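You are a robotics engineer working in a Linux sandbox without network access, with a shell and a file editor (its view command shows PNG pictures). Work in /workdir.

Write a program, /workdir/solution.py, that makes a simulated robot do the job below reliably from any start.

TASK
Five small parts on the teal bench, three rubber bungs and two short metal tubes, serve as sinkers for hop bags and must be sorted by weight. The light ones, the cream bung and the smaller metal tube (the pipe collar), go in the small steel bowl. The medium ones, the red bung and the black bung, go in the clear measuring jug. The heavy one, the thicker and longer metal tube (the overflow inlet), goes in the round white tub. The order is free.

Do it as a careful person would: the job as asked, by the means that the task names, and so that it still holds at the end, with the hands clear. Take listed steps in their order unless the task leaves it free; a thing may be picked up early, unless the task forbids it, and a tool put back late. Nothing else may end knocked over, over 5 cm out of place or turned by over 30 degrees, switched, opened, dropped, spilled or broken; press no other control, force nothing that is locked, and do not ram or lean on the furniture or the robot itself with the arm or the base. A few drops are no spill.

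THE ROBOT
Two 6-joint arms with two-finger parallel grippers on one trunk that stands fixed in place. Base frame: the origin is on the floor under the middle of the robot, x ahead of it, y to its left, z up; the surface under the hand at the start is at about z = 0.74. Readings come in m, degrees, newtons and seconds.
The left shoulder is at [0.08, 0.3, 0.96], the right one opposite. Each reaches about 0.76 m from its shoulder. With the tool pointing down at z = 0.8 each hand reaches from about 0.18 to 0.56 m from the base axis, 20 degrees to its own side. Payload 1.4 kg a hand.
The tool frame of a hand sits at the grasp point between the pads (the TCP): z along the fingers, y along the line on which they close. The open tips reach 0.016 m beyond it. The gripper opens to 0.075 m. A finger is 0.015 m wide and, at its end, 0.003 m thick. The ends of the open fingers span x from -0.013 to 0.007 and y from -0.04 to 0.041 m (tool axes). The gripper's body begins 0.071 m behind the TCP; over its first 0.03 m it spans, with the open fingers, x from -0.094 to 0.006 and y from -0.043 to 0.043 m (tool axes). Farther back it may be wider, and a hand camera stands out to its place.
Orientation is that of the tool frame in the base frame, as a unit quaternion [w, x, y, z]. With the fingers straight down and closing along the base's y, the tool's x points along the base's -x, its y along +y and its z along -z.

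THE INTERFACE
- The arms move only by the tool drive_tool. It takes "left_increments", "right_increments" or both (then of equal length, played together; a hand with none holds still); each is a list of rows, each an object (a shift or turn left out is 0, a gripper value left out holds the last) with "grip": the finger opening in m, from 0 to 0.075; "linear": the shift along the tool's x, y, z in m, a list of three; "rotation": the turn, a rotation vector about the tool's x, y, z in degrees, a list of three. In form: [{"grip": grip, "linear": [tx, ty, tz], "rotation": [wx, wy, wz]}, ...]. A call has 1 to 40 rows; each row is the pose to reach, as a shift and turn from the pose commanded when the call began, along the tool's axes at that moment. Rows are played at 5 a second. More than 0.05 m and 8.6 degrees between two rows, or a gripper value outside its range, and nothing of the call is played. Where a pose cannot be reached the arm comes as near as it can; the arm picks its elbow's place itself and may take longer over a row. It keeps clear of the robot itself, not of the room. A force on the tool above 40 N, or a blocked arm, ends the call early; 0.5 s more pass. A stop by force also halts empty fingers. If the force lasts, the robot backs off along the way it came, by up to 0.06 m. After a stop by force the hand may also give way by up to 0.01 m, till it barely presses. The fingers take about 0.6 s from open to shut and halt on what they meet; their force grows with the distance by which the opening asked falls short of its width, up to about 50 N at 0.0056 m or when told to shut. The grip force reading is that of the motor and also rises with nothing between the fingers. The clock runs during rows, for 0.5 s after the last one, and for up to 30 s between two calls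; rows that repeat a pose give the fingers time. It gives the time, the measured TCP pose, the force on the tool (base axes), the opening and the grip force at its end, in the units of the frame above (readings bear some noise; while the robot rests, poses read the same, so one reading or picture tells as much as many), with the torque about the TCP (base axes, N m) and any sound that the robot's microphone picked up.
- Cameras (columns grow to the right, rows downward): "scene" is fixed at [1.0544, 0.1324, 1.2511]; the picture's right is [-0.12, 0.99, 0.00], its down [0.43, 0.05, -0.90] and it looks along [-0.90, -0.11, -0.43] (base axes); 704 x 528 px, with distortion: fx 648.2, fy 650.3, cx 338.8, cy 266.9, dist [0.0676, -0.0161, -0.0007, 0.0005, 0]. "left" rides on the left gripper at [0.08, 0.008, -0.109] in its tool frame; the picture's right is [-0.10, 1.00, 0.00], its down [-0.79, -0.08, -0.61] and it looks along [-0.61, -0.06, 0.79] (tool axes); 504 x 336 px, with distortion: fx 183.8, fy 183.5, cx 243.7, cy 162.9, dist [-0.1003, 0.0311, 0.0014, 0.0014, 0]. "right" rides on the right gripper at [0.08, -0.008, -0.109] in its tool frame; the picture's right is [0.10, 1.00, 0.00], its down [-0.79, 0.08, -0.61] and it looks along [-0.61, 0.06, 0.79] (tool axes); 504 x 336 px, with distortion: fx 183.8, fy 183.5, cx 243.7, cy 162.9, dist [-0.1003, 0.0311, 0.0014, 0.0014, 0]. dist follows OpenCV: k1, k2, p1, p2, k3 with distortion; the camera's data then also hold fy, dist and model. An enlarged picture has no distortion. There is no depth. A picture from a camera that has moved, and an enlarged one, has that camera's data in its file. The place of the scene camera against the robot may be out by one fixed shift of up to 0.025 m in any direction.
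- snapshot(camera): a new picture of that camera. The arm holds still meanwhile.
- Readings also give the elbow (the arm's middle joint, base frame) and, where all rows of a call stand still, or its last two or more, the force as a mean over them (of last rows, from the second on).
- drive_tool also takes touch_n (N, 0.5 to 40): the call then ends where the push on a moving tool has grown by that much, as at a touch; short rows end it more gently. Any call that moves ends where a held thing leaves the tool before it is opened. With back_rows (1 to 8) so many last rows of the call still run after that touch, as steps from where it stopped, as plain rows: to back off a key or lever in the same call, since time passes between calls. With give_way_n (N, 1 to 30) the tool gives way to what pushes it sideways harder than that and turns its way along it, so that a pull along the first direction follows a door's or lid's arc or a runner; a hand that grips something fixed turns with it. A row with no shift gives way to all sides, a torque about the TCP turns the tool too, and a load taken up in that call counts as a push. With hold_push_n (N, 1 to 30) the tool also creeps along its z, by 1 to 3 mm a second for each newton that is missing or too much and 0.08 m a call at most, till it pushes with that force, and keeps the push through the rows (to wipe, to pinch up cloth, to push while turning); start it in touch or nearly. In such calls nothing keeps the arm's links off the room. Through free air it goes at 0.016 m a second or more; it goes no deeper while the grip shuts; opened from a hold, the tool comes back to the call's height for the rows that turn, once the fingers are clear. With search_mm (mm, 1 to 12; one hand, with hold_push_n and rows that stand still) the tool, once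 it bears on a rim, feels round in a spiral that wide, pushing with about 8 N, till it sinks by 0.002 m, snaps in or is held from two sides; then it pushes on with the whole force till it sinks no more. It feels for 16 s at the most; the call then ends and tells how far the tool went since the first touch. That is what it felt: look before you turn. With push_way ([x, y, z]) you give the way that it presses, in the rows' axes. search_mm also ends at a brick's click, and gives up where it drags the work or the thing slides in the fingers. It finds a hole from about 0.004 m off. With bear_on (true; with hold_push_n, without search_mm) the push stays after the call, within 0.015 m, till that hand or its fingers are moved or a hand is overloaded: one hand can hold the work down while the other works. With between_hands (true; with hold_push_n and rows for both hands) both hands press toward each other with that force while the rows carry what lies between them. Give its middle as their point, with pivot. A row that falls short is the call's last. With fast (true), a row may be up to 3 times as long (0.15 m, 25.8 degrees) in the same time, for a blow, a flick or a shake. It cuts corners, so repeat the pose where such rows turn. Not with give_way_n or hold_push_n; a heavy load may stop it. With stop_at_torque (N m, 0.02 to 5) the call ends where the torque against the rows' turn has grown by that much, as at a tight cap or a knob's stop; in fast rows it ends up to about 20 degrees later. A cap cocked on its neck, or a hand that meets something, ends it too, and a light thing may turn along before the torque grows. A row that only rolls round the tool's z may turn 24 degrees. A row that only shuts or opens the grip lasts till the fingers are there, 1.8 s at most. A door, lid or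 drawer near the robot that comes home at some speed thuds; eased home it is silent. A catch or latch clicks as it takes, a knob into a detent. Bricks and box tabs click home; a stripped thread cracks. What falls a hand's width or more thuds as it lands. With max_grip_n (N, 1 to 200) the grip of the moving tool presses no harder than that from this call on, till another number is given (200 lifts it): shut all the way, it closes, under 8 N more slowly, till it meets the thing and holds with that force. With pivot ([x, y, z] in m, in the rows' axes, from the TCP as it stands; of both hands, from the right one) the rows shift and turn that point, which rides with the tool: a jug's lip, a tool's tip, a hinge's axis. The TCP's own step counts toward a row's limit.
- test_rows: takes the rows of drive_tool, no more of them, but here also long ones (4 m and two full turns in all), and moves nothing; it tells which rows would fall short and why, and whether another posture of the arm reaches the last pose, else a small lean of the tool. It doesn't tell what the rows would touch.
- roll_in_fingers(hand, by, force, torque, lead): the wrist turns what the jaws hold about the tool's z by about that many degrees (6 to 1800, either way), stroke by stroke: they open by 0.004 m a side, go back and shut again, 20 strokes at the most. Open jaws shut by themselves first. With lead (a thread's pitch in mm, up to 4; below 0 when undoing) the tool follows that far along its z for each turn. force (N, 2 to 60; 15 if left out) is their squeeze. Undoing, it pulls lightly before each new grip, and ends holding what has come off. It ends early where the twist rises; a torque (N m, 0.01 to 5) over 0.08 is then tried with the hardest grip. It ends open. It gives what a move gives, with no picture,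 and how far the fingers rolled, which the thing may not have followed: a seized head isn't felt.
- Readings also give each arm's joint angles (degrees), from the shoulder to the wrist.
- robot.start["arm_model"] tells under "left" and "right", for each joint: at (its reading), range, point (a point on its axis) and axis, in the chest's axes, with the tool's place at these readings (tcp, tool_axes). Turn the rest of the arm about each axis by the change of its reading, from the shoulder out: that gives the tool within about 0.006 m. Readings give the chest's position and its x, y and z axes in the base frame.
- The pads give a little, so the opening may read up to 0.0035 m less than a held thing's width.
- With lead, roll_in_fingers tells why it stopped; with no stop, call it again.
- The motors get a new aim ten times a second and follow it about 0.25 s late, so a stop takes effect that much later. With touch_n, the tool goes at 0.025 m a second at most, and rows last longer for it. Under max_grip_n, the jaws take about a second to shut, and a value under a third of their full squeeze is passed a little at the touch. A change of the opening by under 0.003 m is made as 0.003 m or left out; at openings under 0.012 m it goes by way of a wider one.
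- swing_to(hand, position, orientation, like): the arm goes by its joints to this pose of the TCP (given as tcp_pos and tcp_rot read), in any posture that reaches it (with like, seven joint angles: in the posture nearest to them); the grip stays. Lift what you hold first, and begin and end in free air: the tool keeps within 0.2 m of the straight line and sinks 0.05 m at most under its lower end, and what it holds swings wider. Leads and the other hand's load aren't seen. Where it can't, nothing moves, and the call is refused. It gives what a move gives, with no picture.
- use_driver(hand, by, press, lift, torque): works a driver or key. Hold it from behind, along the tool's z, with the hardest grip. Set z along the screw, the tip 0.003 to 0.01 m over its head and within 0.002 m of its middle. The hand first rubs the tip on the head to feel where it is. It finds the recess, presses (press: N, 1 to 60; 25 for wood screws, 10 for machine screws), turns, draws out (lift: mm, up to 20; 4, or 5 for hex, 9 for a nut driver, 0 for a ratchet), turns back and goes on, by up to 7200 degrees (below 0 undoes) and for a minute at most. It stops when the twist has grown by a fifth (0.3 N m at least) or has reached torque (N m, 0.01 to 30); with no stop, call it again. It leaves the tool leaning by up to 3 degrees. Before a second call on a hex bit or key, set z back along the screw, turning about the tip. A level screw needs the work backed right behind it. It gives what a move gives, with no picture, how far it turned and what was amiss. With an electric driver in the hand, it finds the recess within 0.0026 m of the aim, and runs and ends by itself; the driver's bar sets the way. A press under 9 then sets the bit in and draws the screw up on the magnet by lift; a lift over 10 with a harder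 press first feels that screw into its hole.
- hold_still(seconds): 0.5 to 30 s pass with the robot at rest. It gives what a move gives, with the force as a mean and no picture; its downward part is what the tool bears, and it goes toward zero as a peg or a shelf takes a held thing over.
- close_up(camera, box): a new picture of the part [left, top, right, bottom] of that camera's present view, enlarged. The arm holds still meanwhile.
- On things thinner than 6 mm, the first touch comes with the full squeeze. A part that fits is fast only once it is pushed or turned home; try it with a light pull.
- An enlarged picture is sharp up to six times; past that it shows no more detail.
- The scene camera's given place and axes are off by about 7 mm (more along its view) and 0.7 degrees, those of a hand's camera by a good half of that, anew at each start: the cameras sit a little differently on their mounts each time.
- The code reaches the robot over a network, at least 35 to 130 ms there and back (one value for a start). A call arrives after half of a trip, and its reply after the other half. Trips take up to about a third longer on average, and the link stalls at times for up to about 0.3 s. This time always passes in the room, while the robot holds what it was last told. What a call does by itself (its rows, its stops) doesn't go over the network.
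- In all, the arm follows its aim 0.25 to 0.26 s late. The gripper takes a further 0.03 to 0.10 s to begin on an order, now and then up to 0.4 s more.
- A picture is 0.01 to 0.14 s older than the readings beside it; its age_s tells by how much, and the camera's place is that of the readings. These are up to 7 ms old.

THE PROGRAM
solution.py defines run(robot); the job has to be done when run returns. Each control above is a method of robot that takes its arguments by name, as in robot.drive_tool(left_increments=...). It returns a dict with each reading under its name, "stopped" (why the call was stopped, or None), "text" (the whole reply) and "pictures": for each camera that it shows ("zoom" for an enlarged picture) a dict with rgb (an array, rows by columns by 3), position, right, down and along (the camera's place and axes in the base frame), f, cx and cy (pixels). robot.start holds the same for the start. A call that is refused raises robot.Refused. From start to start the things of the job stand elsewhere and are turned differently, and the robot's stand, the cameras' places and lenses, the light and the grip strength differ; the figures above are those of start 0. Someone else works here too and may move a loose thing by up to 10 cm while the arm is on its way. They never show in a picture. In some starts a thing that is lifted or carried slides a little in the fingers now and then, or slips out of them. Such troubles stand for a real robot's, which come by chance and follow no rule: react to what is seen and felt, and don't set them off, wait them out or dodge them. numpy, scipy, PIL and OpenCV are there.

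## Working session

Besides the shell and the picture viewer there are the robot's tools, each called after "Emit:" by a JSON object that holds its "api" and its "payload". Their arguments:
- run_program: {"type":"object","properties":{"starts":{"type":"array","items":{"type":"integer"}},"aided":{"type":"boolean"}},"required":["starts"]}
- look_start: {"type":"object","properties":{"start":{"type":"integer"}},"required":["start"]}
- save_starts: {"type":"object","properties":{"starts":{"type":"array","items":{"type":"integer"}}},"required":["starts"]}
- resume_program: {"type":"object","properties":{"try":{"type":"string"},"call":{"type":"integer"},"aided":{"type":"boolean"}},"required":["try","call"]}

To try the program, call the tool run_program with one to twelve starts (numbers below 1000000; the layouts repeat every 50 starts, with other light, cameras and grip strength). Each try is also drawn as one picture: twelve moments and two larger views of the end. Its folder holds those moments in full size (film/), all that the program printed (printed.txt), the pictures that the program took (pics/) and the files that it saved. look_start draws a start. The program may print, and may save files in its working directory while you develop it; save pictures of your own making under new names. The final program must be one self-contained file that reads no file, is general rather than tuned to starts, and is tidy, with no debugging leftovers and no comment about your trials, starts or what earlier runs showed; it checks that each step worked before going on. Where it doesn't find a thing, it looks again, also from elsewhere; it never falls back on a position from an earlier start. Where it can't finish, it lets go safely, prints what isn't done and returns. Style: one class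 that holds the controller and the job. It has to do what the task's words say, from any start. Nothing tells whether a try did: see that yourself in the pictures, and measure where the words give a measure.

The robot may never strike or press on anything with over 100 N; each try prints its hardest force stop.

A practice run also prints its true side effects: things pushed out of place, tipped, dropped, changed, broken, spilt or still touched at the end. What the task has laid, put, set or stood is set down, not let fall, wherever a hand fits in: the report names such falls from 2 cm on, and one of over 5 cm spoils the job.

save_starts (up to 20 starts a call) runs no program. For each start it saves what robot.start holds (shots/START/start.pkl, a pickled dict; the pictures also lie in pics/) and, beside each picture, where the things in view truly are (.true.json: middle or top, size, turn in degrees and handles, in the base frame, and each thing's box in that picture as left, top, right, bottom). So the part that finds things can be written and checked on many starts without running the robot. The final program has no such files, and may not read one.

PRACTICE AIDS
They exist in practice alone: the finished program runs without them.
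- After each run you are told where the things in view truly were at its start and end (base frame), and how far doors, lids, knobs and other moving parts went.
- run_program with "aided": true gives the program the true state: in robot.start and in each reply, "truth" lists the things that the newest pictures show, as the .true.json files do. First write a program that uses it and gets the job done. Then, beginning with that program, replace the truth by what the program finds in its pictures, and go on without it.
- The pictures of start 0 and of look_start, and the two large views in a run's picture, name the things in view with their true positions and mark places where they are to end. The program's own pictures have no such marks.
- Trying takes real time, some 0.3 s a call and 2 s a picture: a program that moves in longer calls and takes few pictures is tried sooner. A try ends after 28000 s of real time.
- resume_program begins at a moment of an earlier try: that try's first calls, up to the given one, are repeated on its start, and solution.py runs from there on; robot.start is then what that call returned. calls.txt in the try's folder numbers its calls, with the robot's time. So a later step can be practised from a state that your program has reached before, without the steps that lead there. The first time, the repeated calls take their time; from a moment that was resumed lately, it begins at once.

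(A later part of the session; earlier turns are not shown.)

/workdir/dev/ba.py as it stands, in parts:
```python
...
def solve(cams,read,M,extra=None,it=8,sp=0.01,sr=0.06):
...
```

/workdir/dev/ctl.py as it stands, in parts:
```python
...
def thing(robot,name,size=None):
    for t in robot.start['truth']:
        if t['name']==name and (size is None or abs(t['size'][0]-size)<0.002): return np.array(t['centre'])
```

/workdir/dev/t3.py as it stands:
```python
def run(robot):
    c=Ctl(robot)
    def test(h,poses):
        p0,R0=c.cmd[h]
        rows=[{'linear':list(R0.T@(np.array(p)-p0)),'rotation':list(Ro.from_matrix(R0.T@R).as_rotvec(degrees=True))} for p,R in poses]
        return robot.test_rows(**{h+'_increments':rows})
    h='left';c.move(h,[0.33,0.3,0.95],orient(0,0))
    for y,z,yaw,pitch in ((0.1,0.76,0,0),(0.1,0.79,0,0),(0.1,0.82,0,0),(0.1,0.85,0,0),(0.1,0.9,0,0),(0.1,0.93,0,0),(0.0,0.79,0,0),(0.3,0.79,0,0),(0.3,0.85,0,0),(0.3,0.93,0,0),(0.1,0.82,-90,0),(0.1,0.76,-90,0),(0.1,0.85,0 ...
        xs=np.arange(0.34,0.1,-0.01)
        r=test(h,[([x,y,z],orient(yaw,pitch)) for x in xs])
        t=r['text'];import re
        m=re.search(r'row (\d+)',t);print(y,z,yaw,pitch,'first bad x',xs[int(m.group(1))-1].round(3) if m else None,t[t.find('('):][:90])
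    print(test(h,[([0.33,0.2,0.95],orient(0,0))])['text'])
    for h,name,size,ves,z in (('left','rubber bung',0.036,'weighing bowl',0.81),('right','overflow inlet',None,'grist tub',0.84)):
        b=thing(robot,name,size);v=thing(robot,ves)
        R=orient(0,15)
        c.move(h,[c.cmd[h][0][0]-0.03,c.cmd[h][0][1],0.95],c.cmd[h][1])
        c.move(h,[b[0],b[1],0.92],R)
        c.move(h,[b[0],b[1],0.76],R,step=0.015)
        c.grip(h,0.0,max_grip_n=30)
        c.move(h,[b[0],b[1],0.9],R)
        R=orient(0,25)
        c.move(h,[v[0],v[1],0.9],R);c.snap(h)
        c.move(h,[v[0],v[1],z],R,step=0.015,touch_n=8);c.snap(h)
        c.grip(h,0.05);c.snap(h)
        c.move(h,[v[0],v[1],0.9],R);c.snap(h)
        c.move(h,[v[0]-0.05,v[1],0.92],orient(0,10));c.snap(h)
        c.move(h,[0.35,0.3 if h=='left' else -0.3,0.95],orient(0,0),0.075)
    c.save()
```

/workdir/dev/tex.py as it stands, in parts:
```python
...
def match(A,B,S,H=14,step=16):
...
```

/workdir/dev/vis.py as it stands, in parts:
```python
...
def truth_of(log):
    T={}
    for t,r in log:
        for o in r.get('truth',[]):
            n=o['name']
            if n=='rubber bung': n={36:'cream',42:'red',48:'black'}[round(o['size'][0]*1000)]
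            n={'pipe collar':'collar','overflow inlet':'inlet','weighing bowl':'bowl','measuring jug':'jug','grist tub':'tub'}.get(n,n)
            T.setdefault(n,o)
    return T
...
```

View /workdir/dev/m0.png

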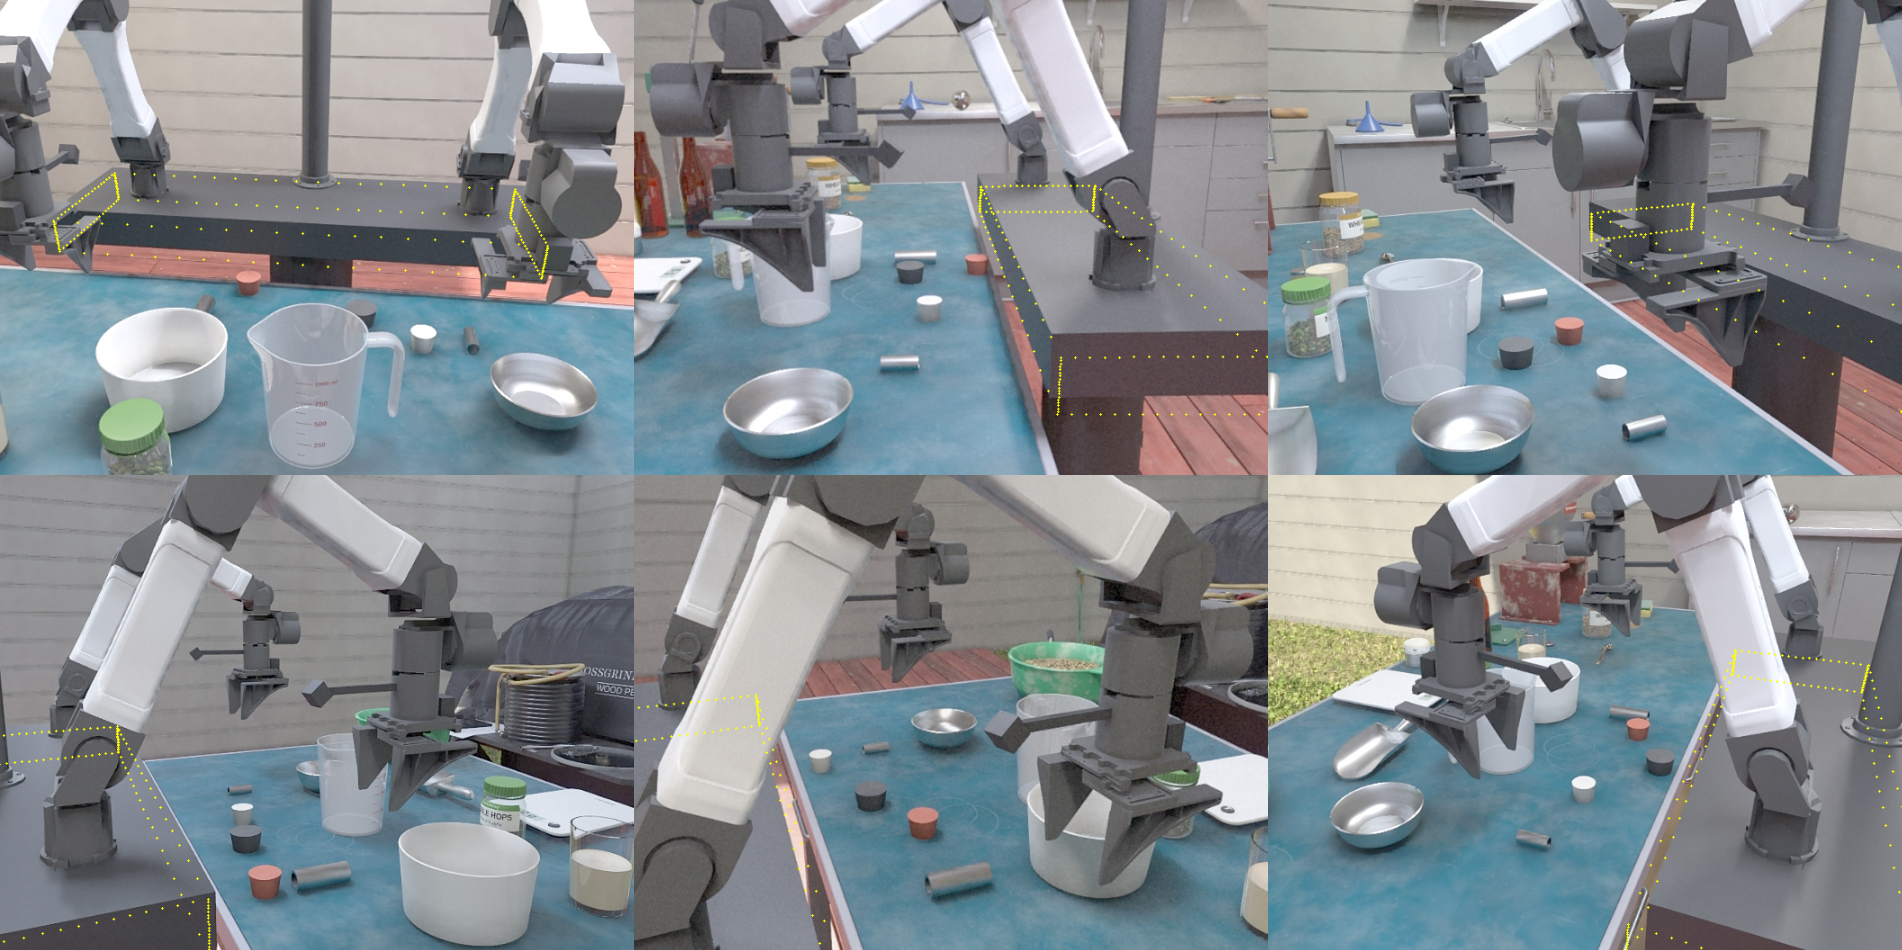

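```bash
mkdir -p /workdir/src; cd /workdir/src; cat > a_head.py <<'EOF'
"""Sort five small parts into three vessels, guided by the two hand cameras.

The mottled bench top ties all pictures together, which corrects the arms' readings.
Parts and vessels are found and followed by their outlines against the teal bench.
Grasps, releases and paths are chosen on a height map of everything that was found.

A pose is [x, y, z, heading, pitch] in m and degrees: the fingers close level, across
the heading, and lean from straight down toward the heading by the pitch.
A place is [x, y, yaw] of a thing on the bench.
"""
from itertools import combinations, product
from types import SimpleNamespace

import cv2
import numpy as np
from scipy.spatial.transform import Rotation

BENCH = 0.74
WORK_AREA = (0.15, 0.80, -0.58, 0.58)

# Every thing is a cut cone. size: radius at the foot, radius at the head, length.
# looks: the same for the piece of it that doesn't mirror the bench, and that piece's
# rise over the middle. hollow: radii and heights of a vessel's inside.
VESSELS = {
    "steel bowl": dict(size=(0.030, 0.060, 0.046), looks=(0.060, 0.060, 0.002, 0.022),
                       hollow=((0.030, 0.045, 0.054, 0.058), (0.003, 0.014, 0.030, 0.046)),
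                       margin=0.005),
    "measuring jug": dict(size=(0.050, 0.060, 0.145), looks=(0.050, 0.060, 0.145, 0.0),
                          hollow=((0.047, 0.057), (0.004, 0.145)), margin=0.009),
    "white tub": dict(size=(0.069, 0.077, 0.085), looks=(0.069, 0.077, 0.085, 0.0),
                      hollow=((0.066, 0.074), (0.004, 0.085)), margin=0.007),
}
HANDLE_REACH, SPOUT_REACH = 0.099, 0.075
UNKNOWN, TEAL, RED, LIGHT, DARK = range(5)
BUNG, TUBE = ("upright", "inverted", "lying"), ("lying",)
PARTS = {
    "cream bung": dict(size=(0.0148, 0.018, 0.028), looks=(0.0148, 0.018, 0.028, 0.0),
                       postures=BUNG, colours=(LIGHT,), goal="steel bowl"),
    "pipe collar": dict(size=(0.0087, 0.0087, 0.045), looks=(0.007, 0.007, 0.045, 0.001),
                        postures=TUBE, colours=(LIGHT, DARK), goal="steel bowl"),
    "overflow inlet": dict(size=(0.013, 0.013, 0.075), looks=(0.0105, 0.0105, 0.075, 0.0015),
                           postures=TUBE, colours=(LIGHT, DARK), goal="white tub"),
    "black bung": dict(size=(0.020, 0.024, 0.028), looks=(0.020, 0.024, 0.028, 0.0),
                       postures=BUNG, colours=(DARK,), goal="measuring jug"),
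    "red bung": dict(size=(0.0175, 0.021, 0.028), looks=(0.0175, 0.021, 0.028, 0.0),
                     postures=BUNG, colours=(RED,), goal="measuring jug"),
}

# The robot. FINGER: z, rear x, front x and thickness of a finger in the tool frame.
JOINTS = [0, 1, 3, 4, 5, 6]
FINGER = np.array([(-0.066, 0.007, -0.094, 0.024), (-0.052, 0.007, -0.094, 0.024),
                   (-0.036, 0.007, -0.064, 0.016), (-0.018, 0.007, -0.042, 0.010),
                   (0.016, 0.005, -0.008, 0.003)])
WIDE_OPEN = 0.075
PLATFORM_FRONT, PLATFORM_TOP = 0.15, 0.85
# How far an arm may be off: six joint zeros, shift and tilt of its foot, shift and turn
# of its camera.
ERROR_SPREAD = np.r_[np.radians([1, 1, 1, 4, 4, 4]), 0.015, 0.010, 0.008, np.radians([1, 1]),
                     [0.003] * 3, np.radians([0.3] * 3)]

# Poses of the left hand; the right hand's are their mirror images.
PARK = (0.26, 0.42, 0.96, 30, 0)
LOOKOUTS = ((0.36, 0.30, 0.95, 0, 0), (0.50, 0.30, 0.97, 15, 27), (0.47, 0.10, 0.97, -30, 30),
            (0.30, 0.02, 0.96, -85, 5), (0.27, 0.06, 0.95, -20, -5), (0.34, 0.20, 0.97, 45, 5))

# The map of the bench's pattern.
CELL, PATCH = 0.002, 14
MAP = np.stack(np.meshgrid(np.arange(0.1, 0.9, CELL), np.arange(-0.64, 0.64, CELL), BENCH,
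                           indexing="ij"), -1)[:, :, 0]

FLOOR_GAP = 0.003       # left between the bench or a vessel's floor and what is lowered
TRAVEL_MARGIN = 0.022   # kept from all things on the way
OVERHEAD = 0.93         # above everything on the bench
GRIP_FORCE = 30
TOUCH_FORCE = 8


# ---------------------------------------------------------------- geometry

def unit(vectors):
    return vectors / (np.linalg.norm(vectors, axis=-1, keepdims=True) + 1e-12)


def turn(rotation_vectors):
    return Rotation.from_rotvec(rotation_vectors).as_matrix()


def turn_between(first, second):
    """Rotation vectors, in base axes, that take the first frames to the second."""
    return Rotation.from_matrix(second @ np.swapaxes(first, -1, -2)).as_rotvec()


def cross_matrices(vectors):
    return np.cross(np.eye(3), vectors[:, None, :])


def directions(degrees):
    return np.stack([np.cos(np.radians(degrees)), np.sin(np.radians(degrees))], -1)


def tool_axes(poses):
    angles = np.c_[poses[:, 3], -poses[:, 4]]
    return Rotation.from_euler("ZY", angles, degrees=True).as_matrix() * [-1, 1, -1]


def polar(arm, point):
    """Distance and bearing of a point from the arm's foot."""
    x, y = np.asarray(point[:2]) - arm.foot[:2]
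    return np.hypot(x, y), np.degrees(np.arctan2(y, x))


def forward(arm, joints):
    """Tool places and axes as the robot reads them, and the joints' axes and points."""
    frame = np.tile(np.eye(3), (len(joints), 1, 1))
    shift = np.zeros((len(joints), 3))
    axes, points = [], []
    for i in range(6):
        axes.append(frame @ arm.axis[i])
        points.append(frame @ arm.point[i] + shift)
        frame = frame @ turn(np.outer(joints[:, i] - arm.home[i], arm.axis[i]))
        shift = points[i] - frame @ arm.point[i]
    return frame @ arm.tcp + shift, frame @ arm.tool, np.stack(axes, 1), np.stack(points, 1)


def inverse(arm, places, frames):
    """Joint angles, elbow up, at which the robot reads these tool poses, and the miss."""
    joints = np.tile(arm.home, (len(places), 1))
    bearings = np.arctan2(places[:, 1] - arm.foot[1], places[:, 0] - arm.foot[0])
    joints[:, 0] = bearings * arm.axis[0, 2]
    for _ in range(25):
        tcp, tool, axes, points = forward(arm, joints)
        error = np.c_[places - tcp, 0.2 * turn_between(tool, frames)]
        miss = np.linalg.norm(error, axis=1)
        if miss.max() < 2e-5:
            break
        slope = np.concatenate([np.cross(axes, tcp[:, None] - points), 0.2 * axes], 2)
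        step = np.linalg.solve(slope @ slope.transpose(0, 2, 1) + 1e-4 * np.eye(6),
                               slope @ error[..., None])[..., 0]
        joints += step / np.maximum(1, np.abs(step).max(1, keepdims=True) / 0.4)
        joints[:, 2] = np.maximum(joints[:, 2], np.radians(20))
    return joints, miss


def true_tool(arm, joints, errors):
    """Where the tool really is at these joint readings."""
    tcp, tool = forward(arm, joints + errors[:6])[:2]
    tilt = turn([errors[9], errors[10], 0])
    return (tcp - arm.foot) @ tilt.T + arm.foot + errors[6:9], tilt @ tool


def true_mount(arm, errors):
    """Place and axes of the hand's camera in the tool frame."""
    return arm.mount.place + errors[11:14], turn(errors[14:17]) @ arm.mount.axes


def true_camera(arm, joints, errors):
    tcp, tool = true_tool(arm, joints, errors)
    place, axes = true_mount(arm, errors)
    return tcp + tool @ place, tool @ axes


def joints_for(arm, poses):
    """Joint readings that truly give these poses, and whether each is in easy reach."""
    tilt = turn([arm.errors[9], arm.errors[10], 0])
    places = (poses[:, :3] - arm.foot - arm.errors[6:9]) @ tilt + arm.foot
    joints, miss = inverse(arm, places, tilt.T @ tool_axes(poses))
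    joints -= arm.errors[:6]
    inside = (joints > arm.limits[:, 0]) & (joints < arm.limits[:, 1])
    return joints, inside.all(1) & (miss < 0.001)


def box_points(x, y, z, spacing=0.011):
    """Points round the edge of a rectangle at one z."""
    xs = np.linspace(*x, int(abs(x[1] - x[0]) / spacing) + 2)
    ys = np.linspace(*y, int(abs(y[1] - y[0]) / spacing) + 2)
    return [(a, b, z) for a, b in product(xs, ys) if a in x or b in y]


def hand_pieces(opening):
    """The hand as convex clouds of points in the tool frame: the fingers, rail and body
    (which its own camera sees), then the wrist and the camera on its stick."""
    finger = []
    for z in np.linspace(FINGER[0, 0], FINGER[-1, 0], 17):
        rear, front, thickness = (np.interp(z, FINGER[:, 0], FINGER[:, i]) for i in (1, 2, 3))
        finger += box_points((front, rear), (opening / 2, opening / 2 + thickness), z, 0.014)
    finger = np.array(finger)
    rail = [p for z in (-0.060, -0.082) for p in box_points((-0.094, 0.006), (-0.043, 0.043), z)]
    ring = directions(np.arange(0, 360, 30))
    body = [(x - 0.044, y, z) for x, y in 0.029 * ring for z in (-0.082, -0.11, -0.14)]
    wrist = [(x - 0.044, y, z) for x, y in 0.040 * ring for z in (-0.17, -0.20, -0.23)]
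    wrist += box_points((-0.145, -0.08), (-0.035, 0.035), -0.135, 0.02)
    camera = [p for z in (-0.104, -0.14) for p in box_points((0.072, 0.106), (-0.022, 0.022), z)]
    camera += box_points((-0.015, 0.07), (-0.012, 0.012), -0.117)
    return [np.array(piece) for piece in (finger, finger * [1, -1, 1], rail, body, wrist, camera)]


def solid(thing, places, posture):
    """Middles and axes (foot to head) of a thing at these places."""
    foot, head, length = thing.size
    if posture == "lying":
        slant = np.arctan2(head - foot, length)
        height = (foot + head) / 2 * np.cos(slant)
    else:
        slant = np.pi / 2 if posture == "upright" else -np.pi / 2
        height = length / 2
    ones = np.ones(len(places))
    return (np.c_[places[:, :2], (BENCH + height) * ones],
            np.c_[np.cos(slant) * directions(places[:, 2]), np.sin(slant) * ones])


def skin(part):
    """Points on the surface of a part where it now is."""
    (middle,), (axis,) = solid(part, part.place[None], part.posture)
    foot, head, length = part.size
    across = np.r_[directions(part.place[2] + 90), 0]
    ring = directions(np.arange(0, 360, 30)) @ [across, np.cross(axis, across)]
    return np.concatenate([middle + (s - 0.5) * length * axis + (foot + s * (head - foot)) * ring
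                           for s in np.linspace(0, 1, 5)])


def tallness(thing):
    return 2 * thing.size[1] if thing.posture == "lying" else thing.size[2]


def gap_to(thing, xy):
    """Level distance of points from a thing's footprint; below zero within a round one."""
    offset = xy - thing.place[:2]
    if thing.posture != "lying":
        return np.hypot(offset[..., 0], offset[..., 1]) - thing.size[1]
    along = np.abs(offset @ directions(thing.place[2])) - thing.size[2] / 2
    across = np.abs(offset @ directions(thing.place[2] + 90)) - thing.size[1]
    return np.hypot(np.maximum(along, 0), np.maximum(across, 0))


# ---------------------------------------------------------------- pictures

def project(view, points):
    """Pixels of points in a view; what lies behind the camera falls far outside."""
    local = (points - view.place) @ view.axes
    depth = np.maximum(local[..., 2], 1e-4)
    x, y = local[..., 0] / depth, local[..., 1] / depth
    square = np.minimum(x * x + y * y, 4.5)
    k1, k2, p1, p2, k3 = view.distortion
    stretch = 1 + square * (k1 + square * (k2 + square * k3))
    x, y = np.clip(x, -9, 9), np.clip(y, -9, 9)
    return np.stack([x * stretch + 2 * p1 * x * y + p2 * (square + 2 * x * x),
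                     y * stretch + 2 * p2 * x * y + p1 * (square + 2 * y * y)],
                    -1) * view.focal + view.centre


def labels_at(view, pixels):
    height, width = view.labels.shape
    columns = np.clip(pixels[..., 0] + 0.5, 0, width - 1).astype(np.intp)
    rows = np.clip(pixels[..., 1] + 0.5, 0, height - 1).astype(np.intp)
    return view.labels[rows, columns]


def sample(image, pixels):
    return cv2.remap(image, pixels.astype(np.float32), None, cv2.INTER_LINEAR)


def classify(rgb):
    """How teal each pixel is (above zero on the bench), and its colour label."""
    red, green, blue = np.moveaxis(cv2.GaussianBlur(rgb.astype(np.float32), (0, 0), 0.8) + 4, 2, 0)
    teal = np.log((green + blue) / (2 * red))
    bluish = blue > 0.95 * green
    sure = bluish & (teal > 0.35)
    if sure.sum() < 500:
        return teal - 0.3, np.full(teal.shape, UNKNOWN, np.uint8)
    teal -= np.median(teal[sure]) - 0.33
    labels = np.where(green > 1.5 * np.median(green[sure]), LIGHT, DARK).astype(np.uint8)
    labels[teal < -0.7] = RED
    labels[bluish & (teal > 0)] = TEAL
    return teal, labels


def draw_pattern(view):
    """Lay the bench's pattern, as this view shows it, out on the map."""
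    bench = cv2.morphologyEx(np.uint8(view.labels == TEAL), cv2.MORPH_OPEN, np.ones((5, 5)))
    bench = cv2.erode(bench, np.ones((7, 7))).astype(np.float32)
    pixels = project(view, MAP)
    sharp = ((MAP - view.place) ** 2).sum(-1) < view.place[2] - BENCH
    view.cover = np.float32(sharp & (sample(bench, pixels) > 0.5))

    def blur(image, width):
        return (cv2.GaussianBlur(image * view.cover, (0, 0), width)
                / (cv2.GaussianBlur(view.cover, (0, 0), width) + 1e-6))

    teal = sample(view.teal, pixels)
    band = (blur(teal, 1) - blur(teal, 6)) * view.cover
    view.pattern = band / (np.sqrt(blur(band * band, 10)) + 0.005)


def match_patterns(first, second, reach, stride):
    """Rays, in each camera's own axes, to spots of the bench that both views show."""
    size = (2 * PATCH + 1,) * 2
    usable = (cv2.blur(first.cover, size) > 0.75) & (cv2.blur(second.cover, size) > 0.6)
    border = PATCH + reach
    spots = []
    for i, j in np.argwhere(usable[border:-border:stride, border:-border:stride]) * stride + border:
        fit = cv2.matchTemplate(second.pattern[i - border:i + border + 1, j - border:j + border + 1],
                                first.pattern[i - PATCH:i + PATCH + 1, j - PATCH:j + PATCH + 1],
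                                cv2.TM_CCORR_NORMED)
        a, b = np.unravel_index(fit.argmax(), fit.shape)
        if fit[a, b] > 0.55 and 0 < min(a, b) and max(a, b) < 2 * reach:
            fine = [0.5 * (low - high) / (low - 2 * peak + high - 1e-9)
                    for low, peak, high in (fit[a - 1:a + 2, b], fit[a, b - 1:b + 2])]
            shift = (np.array([a, b]) + fine - reach) * CELL
            spots.append((MAP[i, j], MAP[i, j] + np.r_[shift, 0]))
    if len(spots) < 4:
        return None
    spots = np.array(spots)
    return SimpleNamespace(first=first, second=second,
                           rays=unit((spots[:, 0] - first.place) @ first.axes),
                           twins=unit((spots[:, 1] - second.place) @ second.axes))


def match_misfit(match):
    """By what angle the matched rays miss each other on the bench, and the slope of that
    to the shift and turn of both cameras."""
    first, second = match.first, match.second
    rays, twins = match.rays @ first.axes.T, match.twins @ second.axes.T
    sights = rays * (BENCH - first.place[2]) / rays[:, 2:]
    slide = np.eye(3) - rays[:, :, None] * [0, 0, 1] / rays[:, 2:, None]
    back = first.place + sights - second.place
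    seen = unit(back)
    swing = ((np.eye(3) - seen[:, :, None] * seen[:, None, :])
             / np.linalg.norm(back, axis=1)[:, None, None])
    return seen - twins, np.concatenate([swing @ slide, -swing @ slide @ cross_matrices(sights),
                                         -swing, cross_matrices(twins)], 2)


def outline(view, thing, places, posture, count):
    """A thing's outline from the camera, for each place: points on it, their outward
    normals, their shares of its length and the size of a pixel there."""
    middles, axes = solid(thing, places, posture)
    foot, head, length, rise = thing.looks
    middles[:, 2] += rise
    eye = view.place - middles
    height = (eye * axes).sum(1, keepdims=True)
    toward = eye - height * axes
    limit = np.arccos(np.clip((foot + (head - foot) * (height / length + 0.5))
                              / (np.linalg.norm(toward, axis=1, keepdims=True) + 1e-9), -1, 1))
    steps = (np.arange(count) + 0.5) / count
    near, far = limit * (2 * steps - 1), limit + 2 * (np.pi - limit) * steps
    angles = np.stack([np.where(height < -length / 2, far, near),
                       np.where(height > length / 2, far, near),
                       limit + 0 * steps, -limit + 0 * steps], 1)[..., None]
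    along = np.stack([0 * steps, 0 * steps + 1, steps, steps])[..., None]
    toward, axes = unit(toward)[:, None, None], axes[:, None, None]
    spokes = (along - 0.5) * length * axes + (foot + (head - foot) * along) * (
        np.cos(angles) * toward + np.sin(angles) * np.cross(axes, toward))
    sights = spokes - eye[:, None, None]
    distances = np.linalg.norm(sights, axis=-1, keepdims=True)
    normals = np.cross(np.gradient(spokes, axis=2), sights) / distances ** 2
    shares = np.linalg.norm(normals, axis=-1)
    normals *= (np.sign((normals * spokes).sum(-1)) / (shares + 1e-12))[..., None]
    shares[:, 2:] *= ((limit > 0) & (limit < np.pi))[..., None]
    shares /= shares.sum((1, 2), keepdims=True)
    rows = len(places)
    return ((view.place + sights).reshape(rows, -1, 3), normals.reshape(rows, -1, 3),
            shares.reshape(rows, -1), distances.reshape(rows, -1) / view.focal[0])


def evidence(view, thing, places, posture, slack=0.002, count=8):
    """The shares of a thing's outline that a view bears out, belies and shows at all."""
    points, normals, shares, pixel = outline(view, thing, places, posture, count)
    shares *= pixel < thing.looks[0] / 2.5
    step = normals * (slack + pixel)[..., None]
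    inner = labels_at(view, project(view, points - step))
    outer = labels_at(view, project(view, points + step))
    return np.array([(shares * test).sum(1) for test in (
        (inner > TEAL) & (outer == TEAL), inner == TEAL, (inner != UNKNOWN) & (outer != UNKNOWN))])


def rate(views, thing, places, posture, slack=0.002, count=8):
    """How well the views agree with a thing at each place: 1 at best."""
    borne, belied, shown = sum(evidence(view, thing, places, posture, slack, count)
                               for view in views)
    return (borne - 1.5 * belied) / (shown + 0.2)


def refine(views, thing, place, posture):
    """Fit a thing's place to the edges between it and the bench."""
    place = place.copy()
    offsets = np.arange(-6, 6.1, 0.5)
    for tolerance in (4, 2, 1, 1):
        normal, pull = np.diag([1e4, 1e4, 10, 2]), np.zeros(4)
        for view in views:
            points, normals, shares, pixel = (
                values[0] for values in outline(view, thing, place[None], posture, 12))
            spacing = np.clip(pixel, 0.0007, thing.looks[0] / 6)
            pixels = project(view, points[:, None]
                             + normals[:, None] * (spacing[:, None] * offsets)[..., None])
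            teal, labels = sample(view.teal, pixels), labels_at(view, pixels)
            edge = ((teal[:, 2:-3] <= 0) & (teal[:, 3:-2] > 0)
                    & (labels[:, :-5] > TEAL) & (labels[:, 5:] == TEAL))
            index = np.where(edge, np.abs(offsets[2:-3] + 0.25), np.inf).argmin(1) + 2
            inner, outer = (teal[np.arange(len(teal)), index + i] for i in (0, 1))
            misfit = spacing * (offsets[index] + 0.5 * np.clip(inner / (inner - outer - 1e-9), 0, 1))
            spread = 0.5 * pixel + 0.0004
            weight = 12 * shares * edge.any(1) / (spread ** 2 + (misfit / tolerance) ** 2)
            lever = points[:, :2] - place[:2]
            twist = lever[:, 0] * normals[:, 1] - lever[:, 1] * normals[:, 0]
            slope = np.c_[normals[:, :2], twist * (posture == "lying"), pixel]
            normal += slope.T @ (slope * weight[:, None])
            pull += slope.T @ (weight * misfit)
        step = np.linalg.solve(normal, pull)
        place += [step[0], step[1], np.degrees(step[2])]
    return place


def handle_gaps(views, jug):
    """For each bearing from the jug, in steps of 5 degrees: the angle to the nearest
    bearing at which the views leave room for its handle."""
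    bearings = np.arange(0, 360, 5)
    bar = np.array([(0.092, z) for z in np.linspace(0.05, 0.11, 5)] + [(0.078, 0.126)])
    points = np.zeros((len(bearings), len(bar), 3))
    points[..., :2] = jug.place[:2] + directions(bearings)[:, None] * bar[:, :1]
    points[..., 2] = BENCH + bar[:, 1]
    belied = sum((labels_at(view, project(view, points)) == TEAL).mean(1) for view in views)
    possible = bearings[belied < belied.min() + 0.4]
    return np.abs((bearings[:, None] - possible + 180) % 360 - 180).min(1)

EOF
```

```text
(no output)
```

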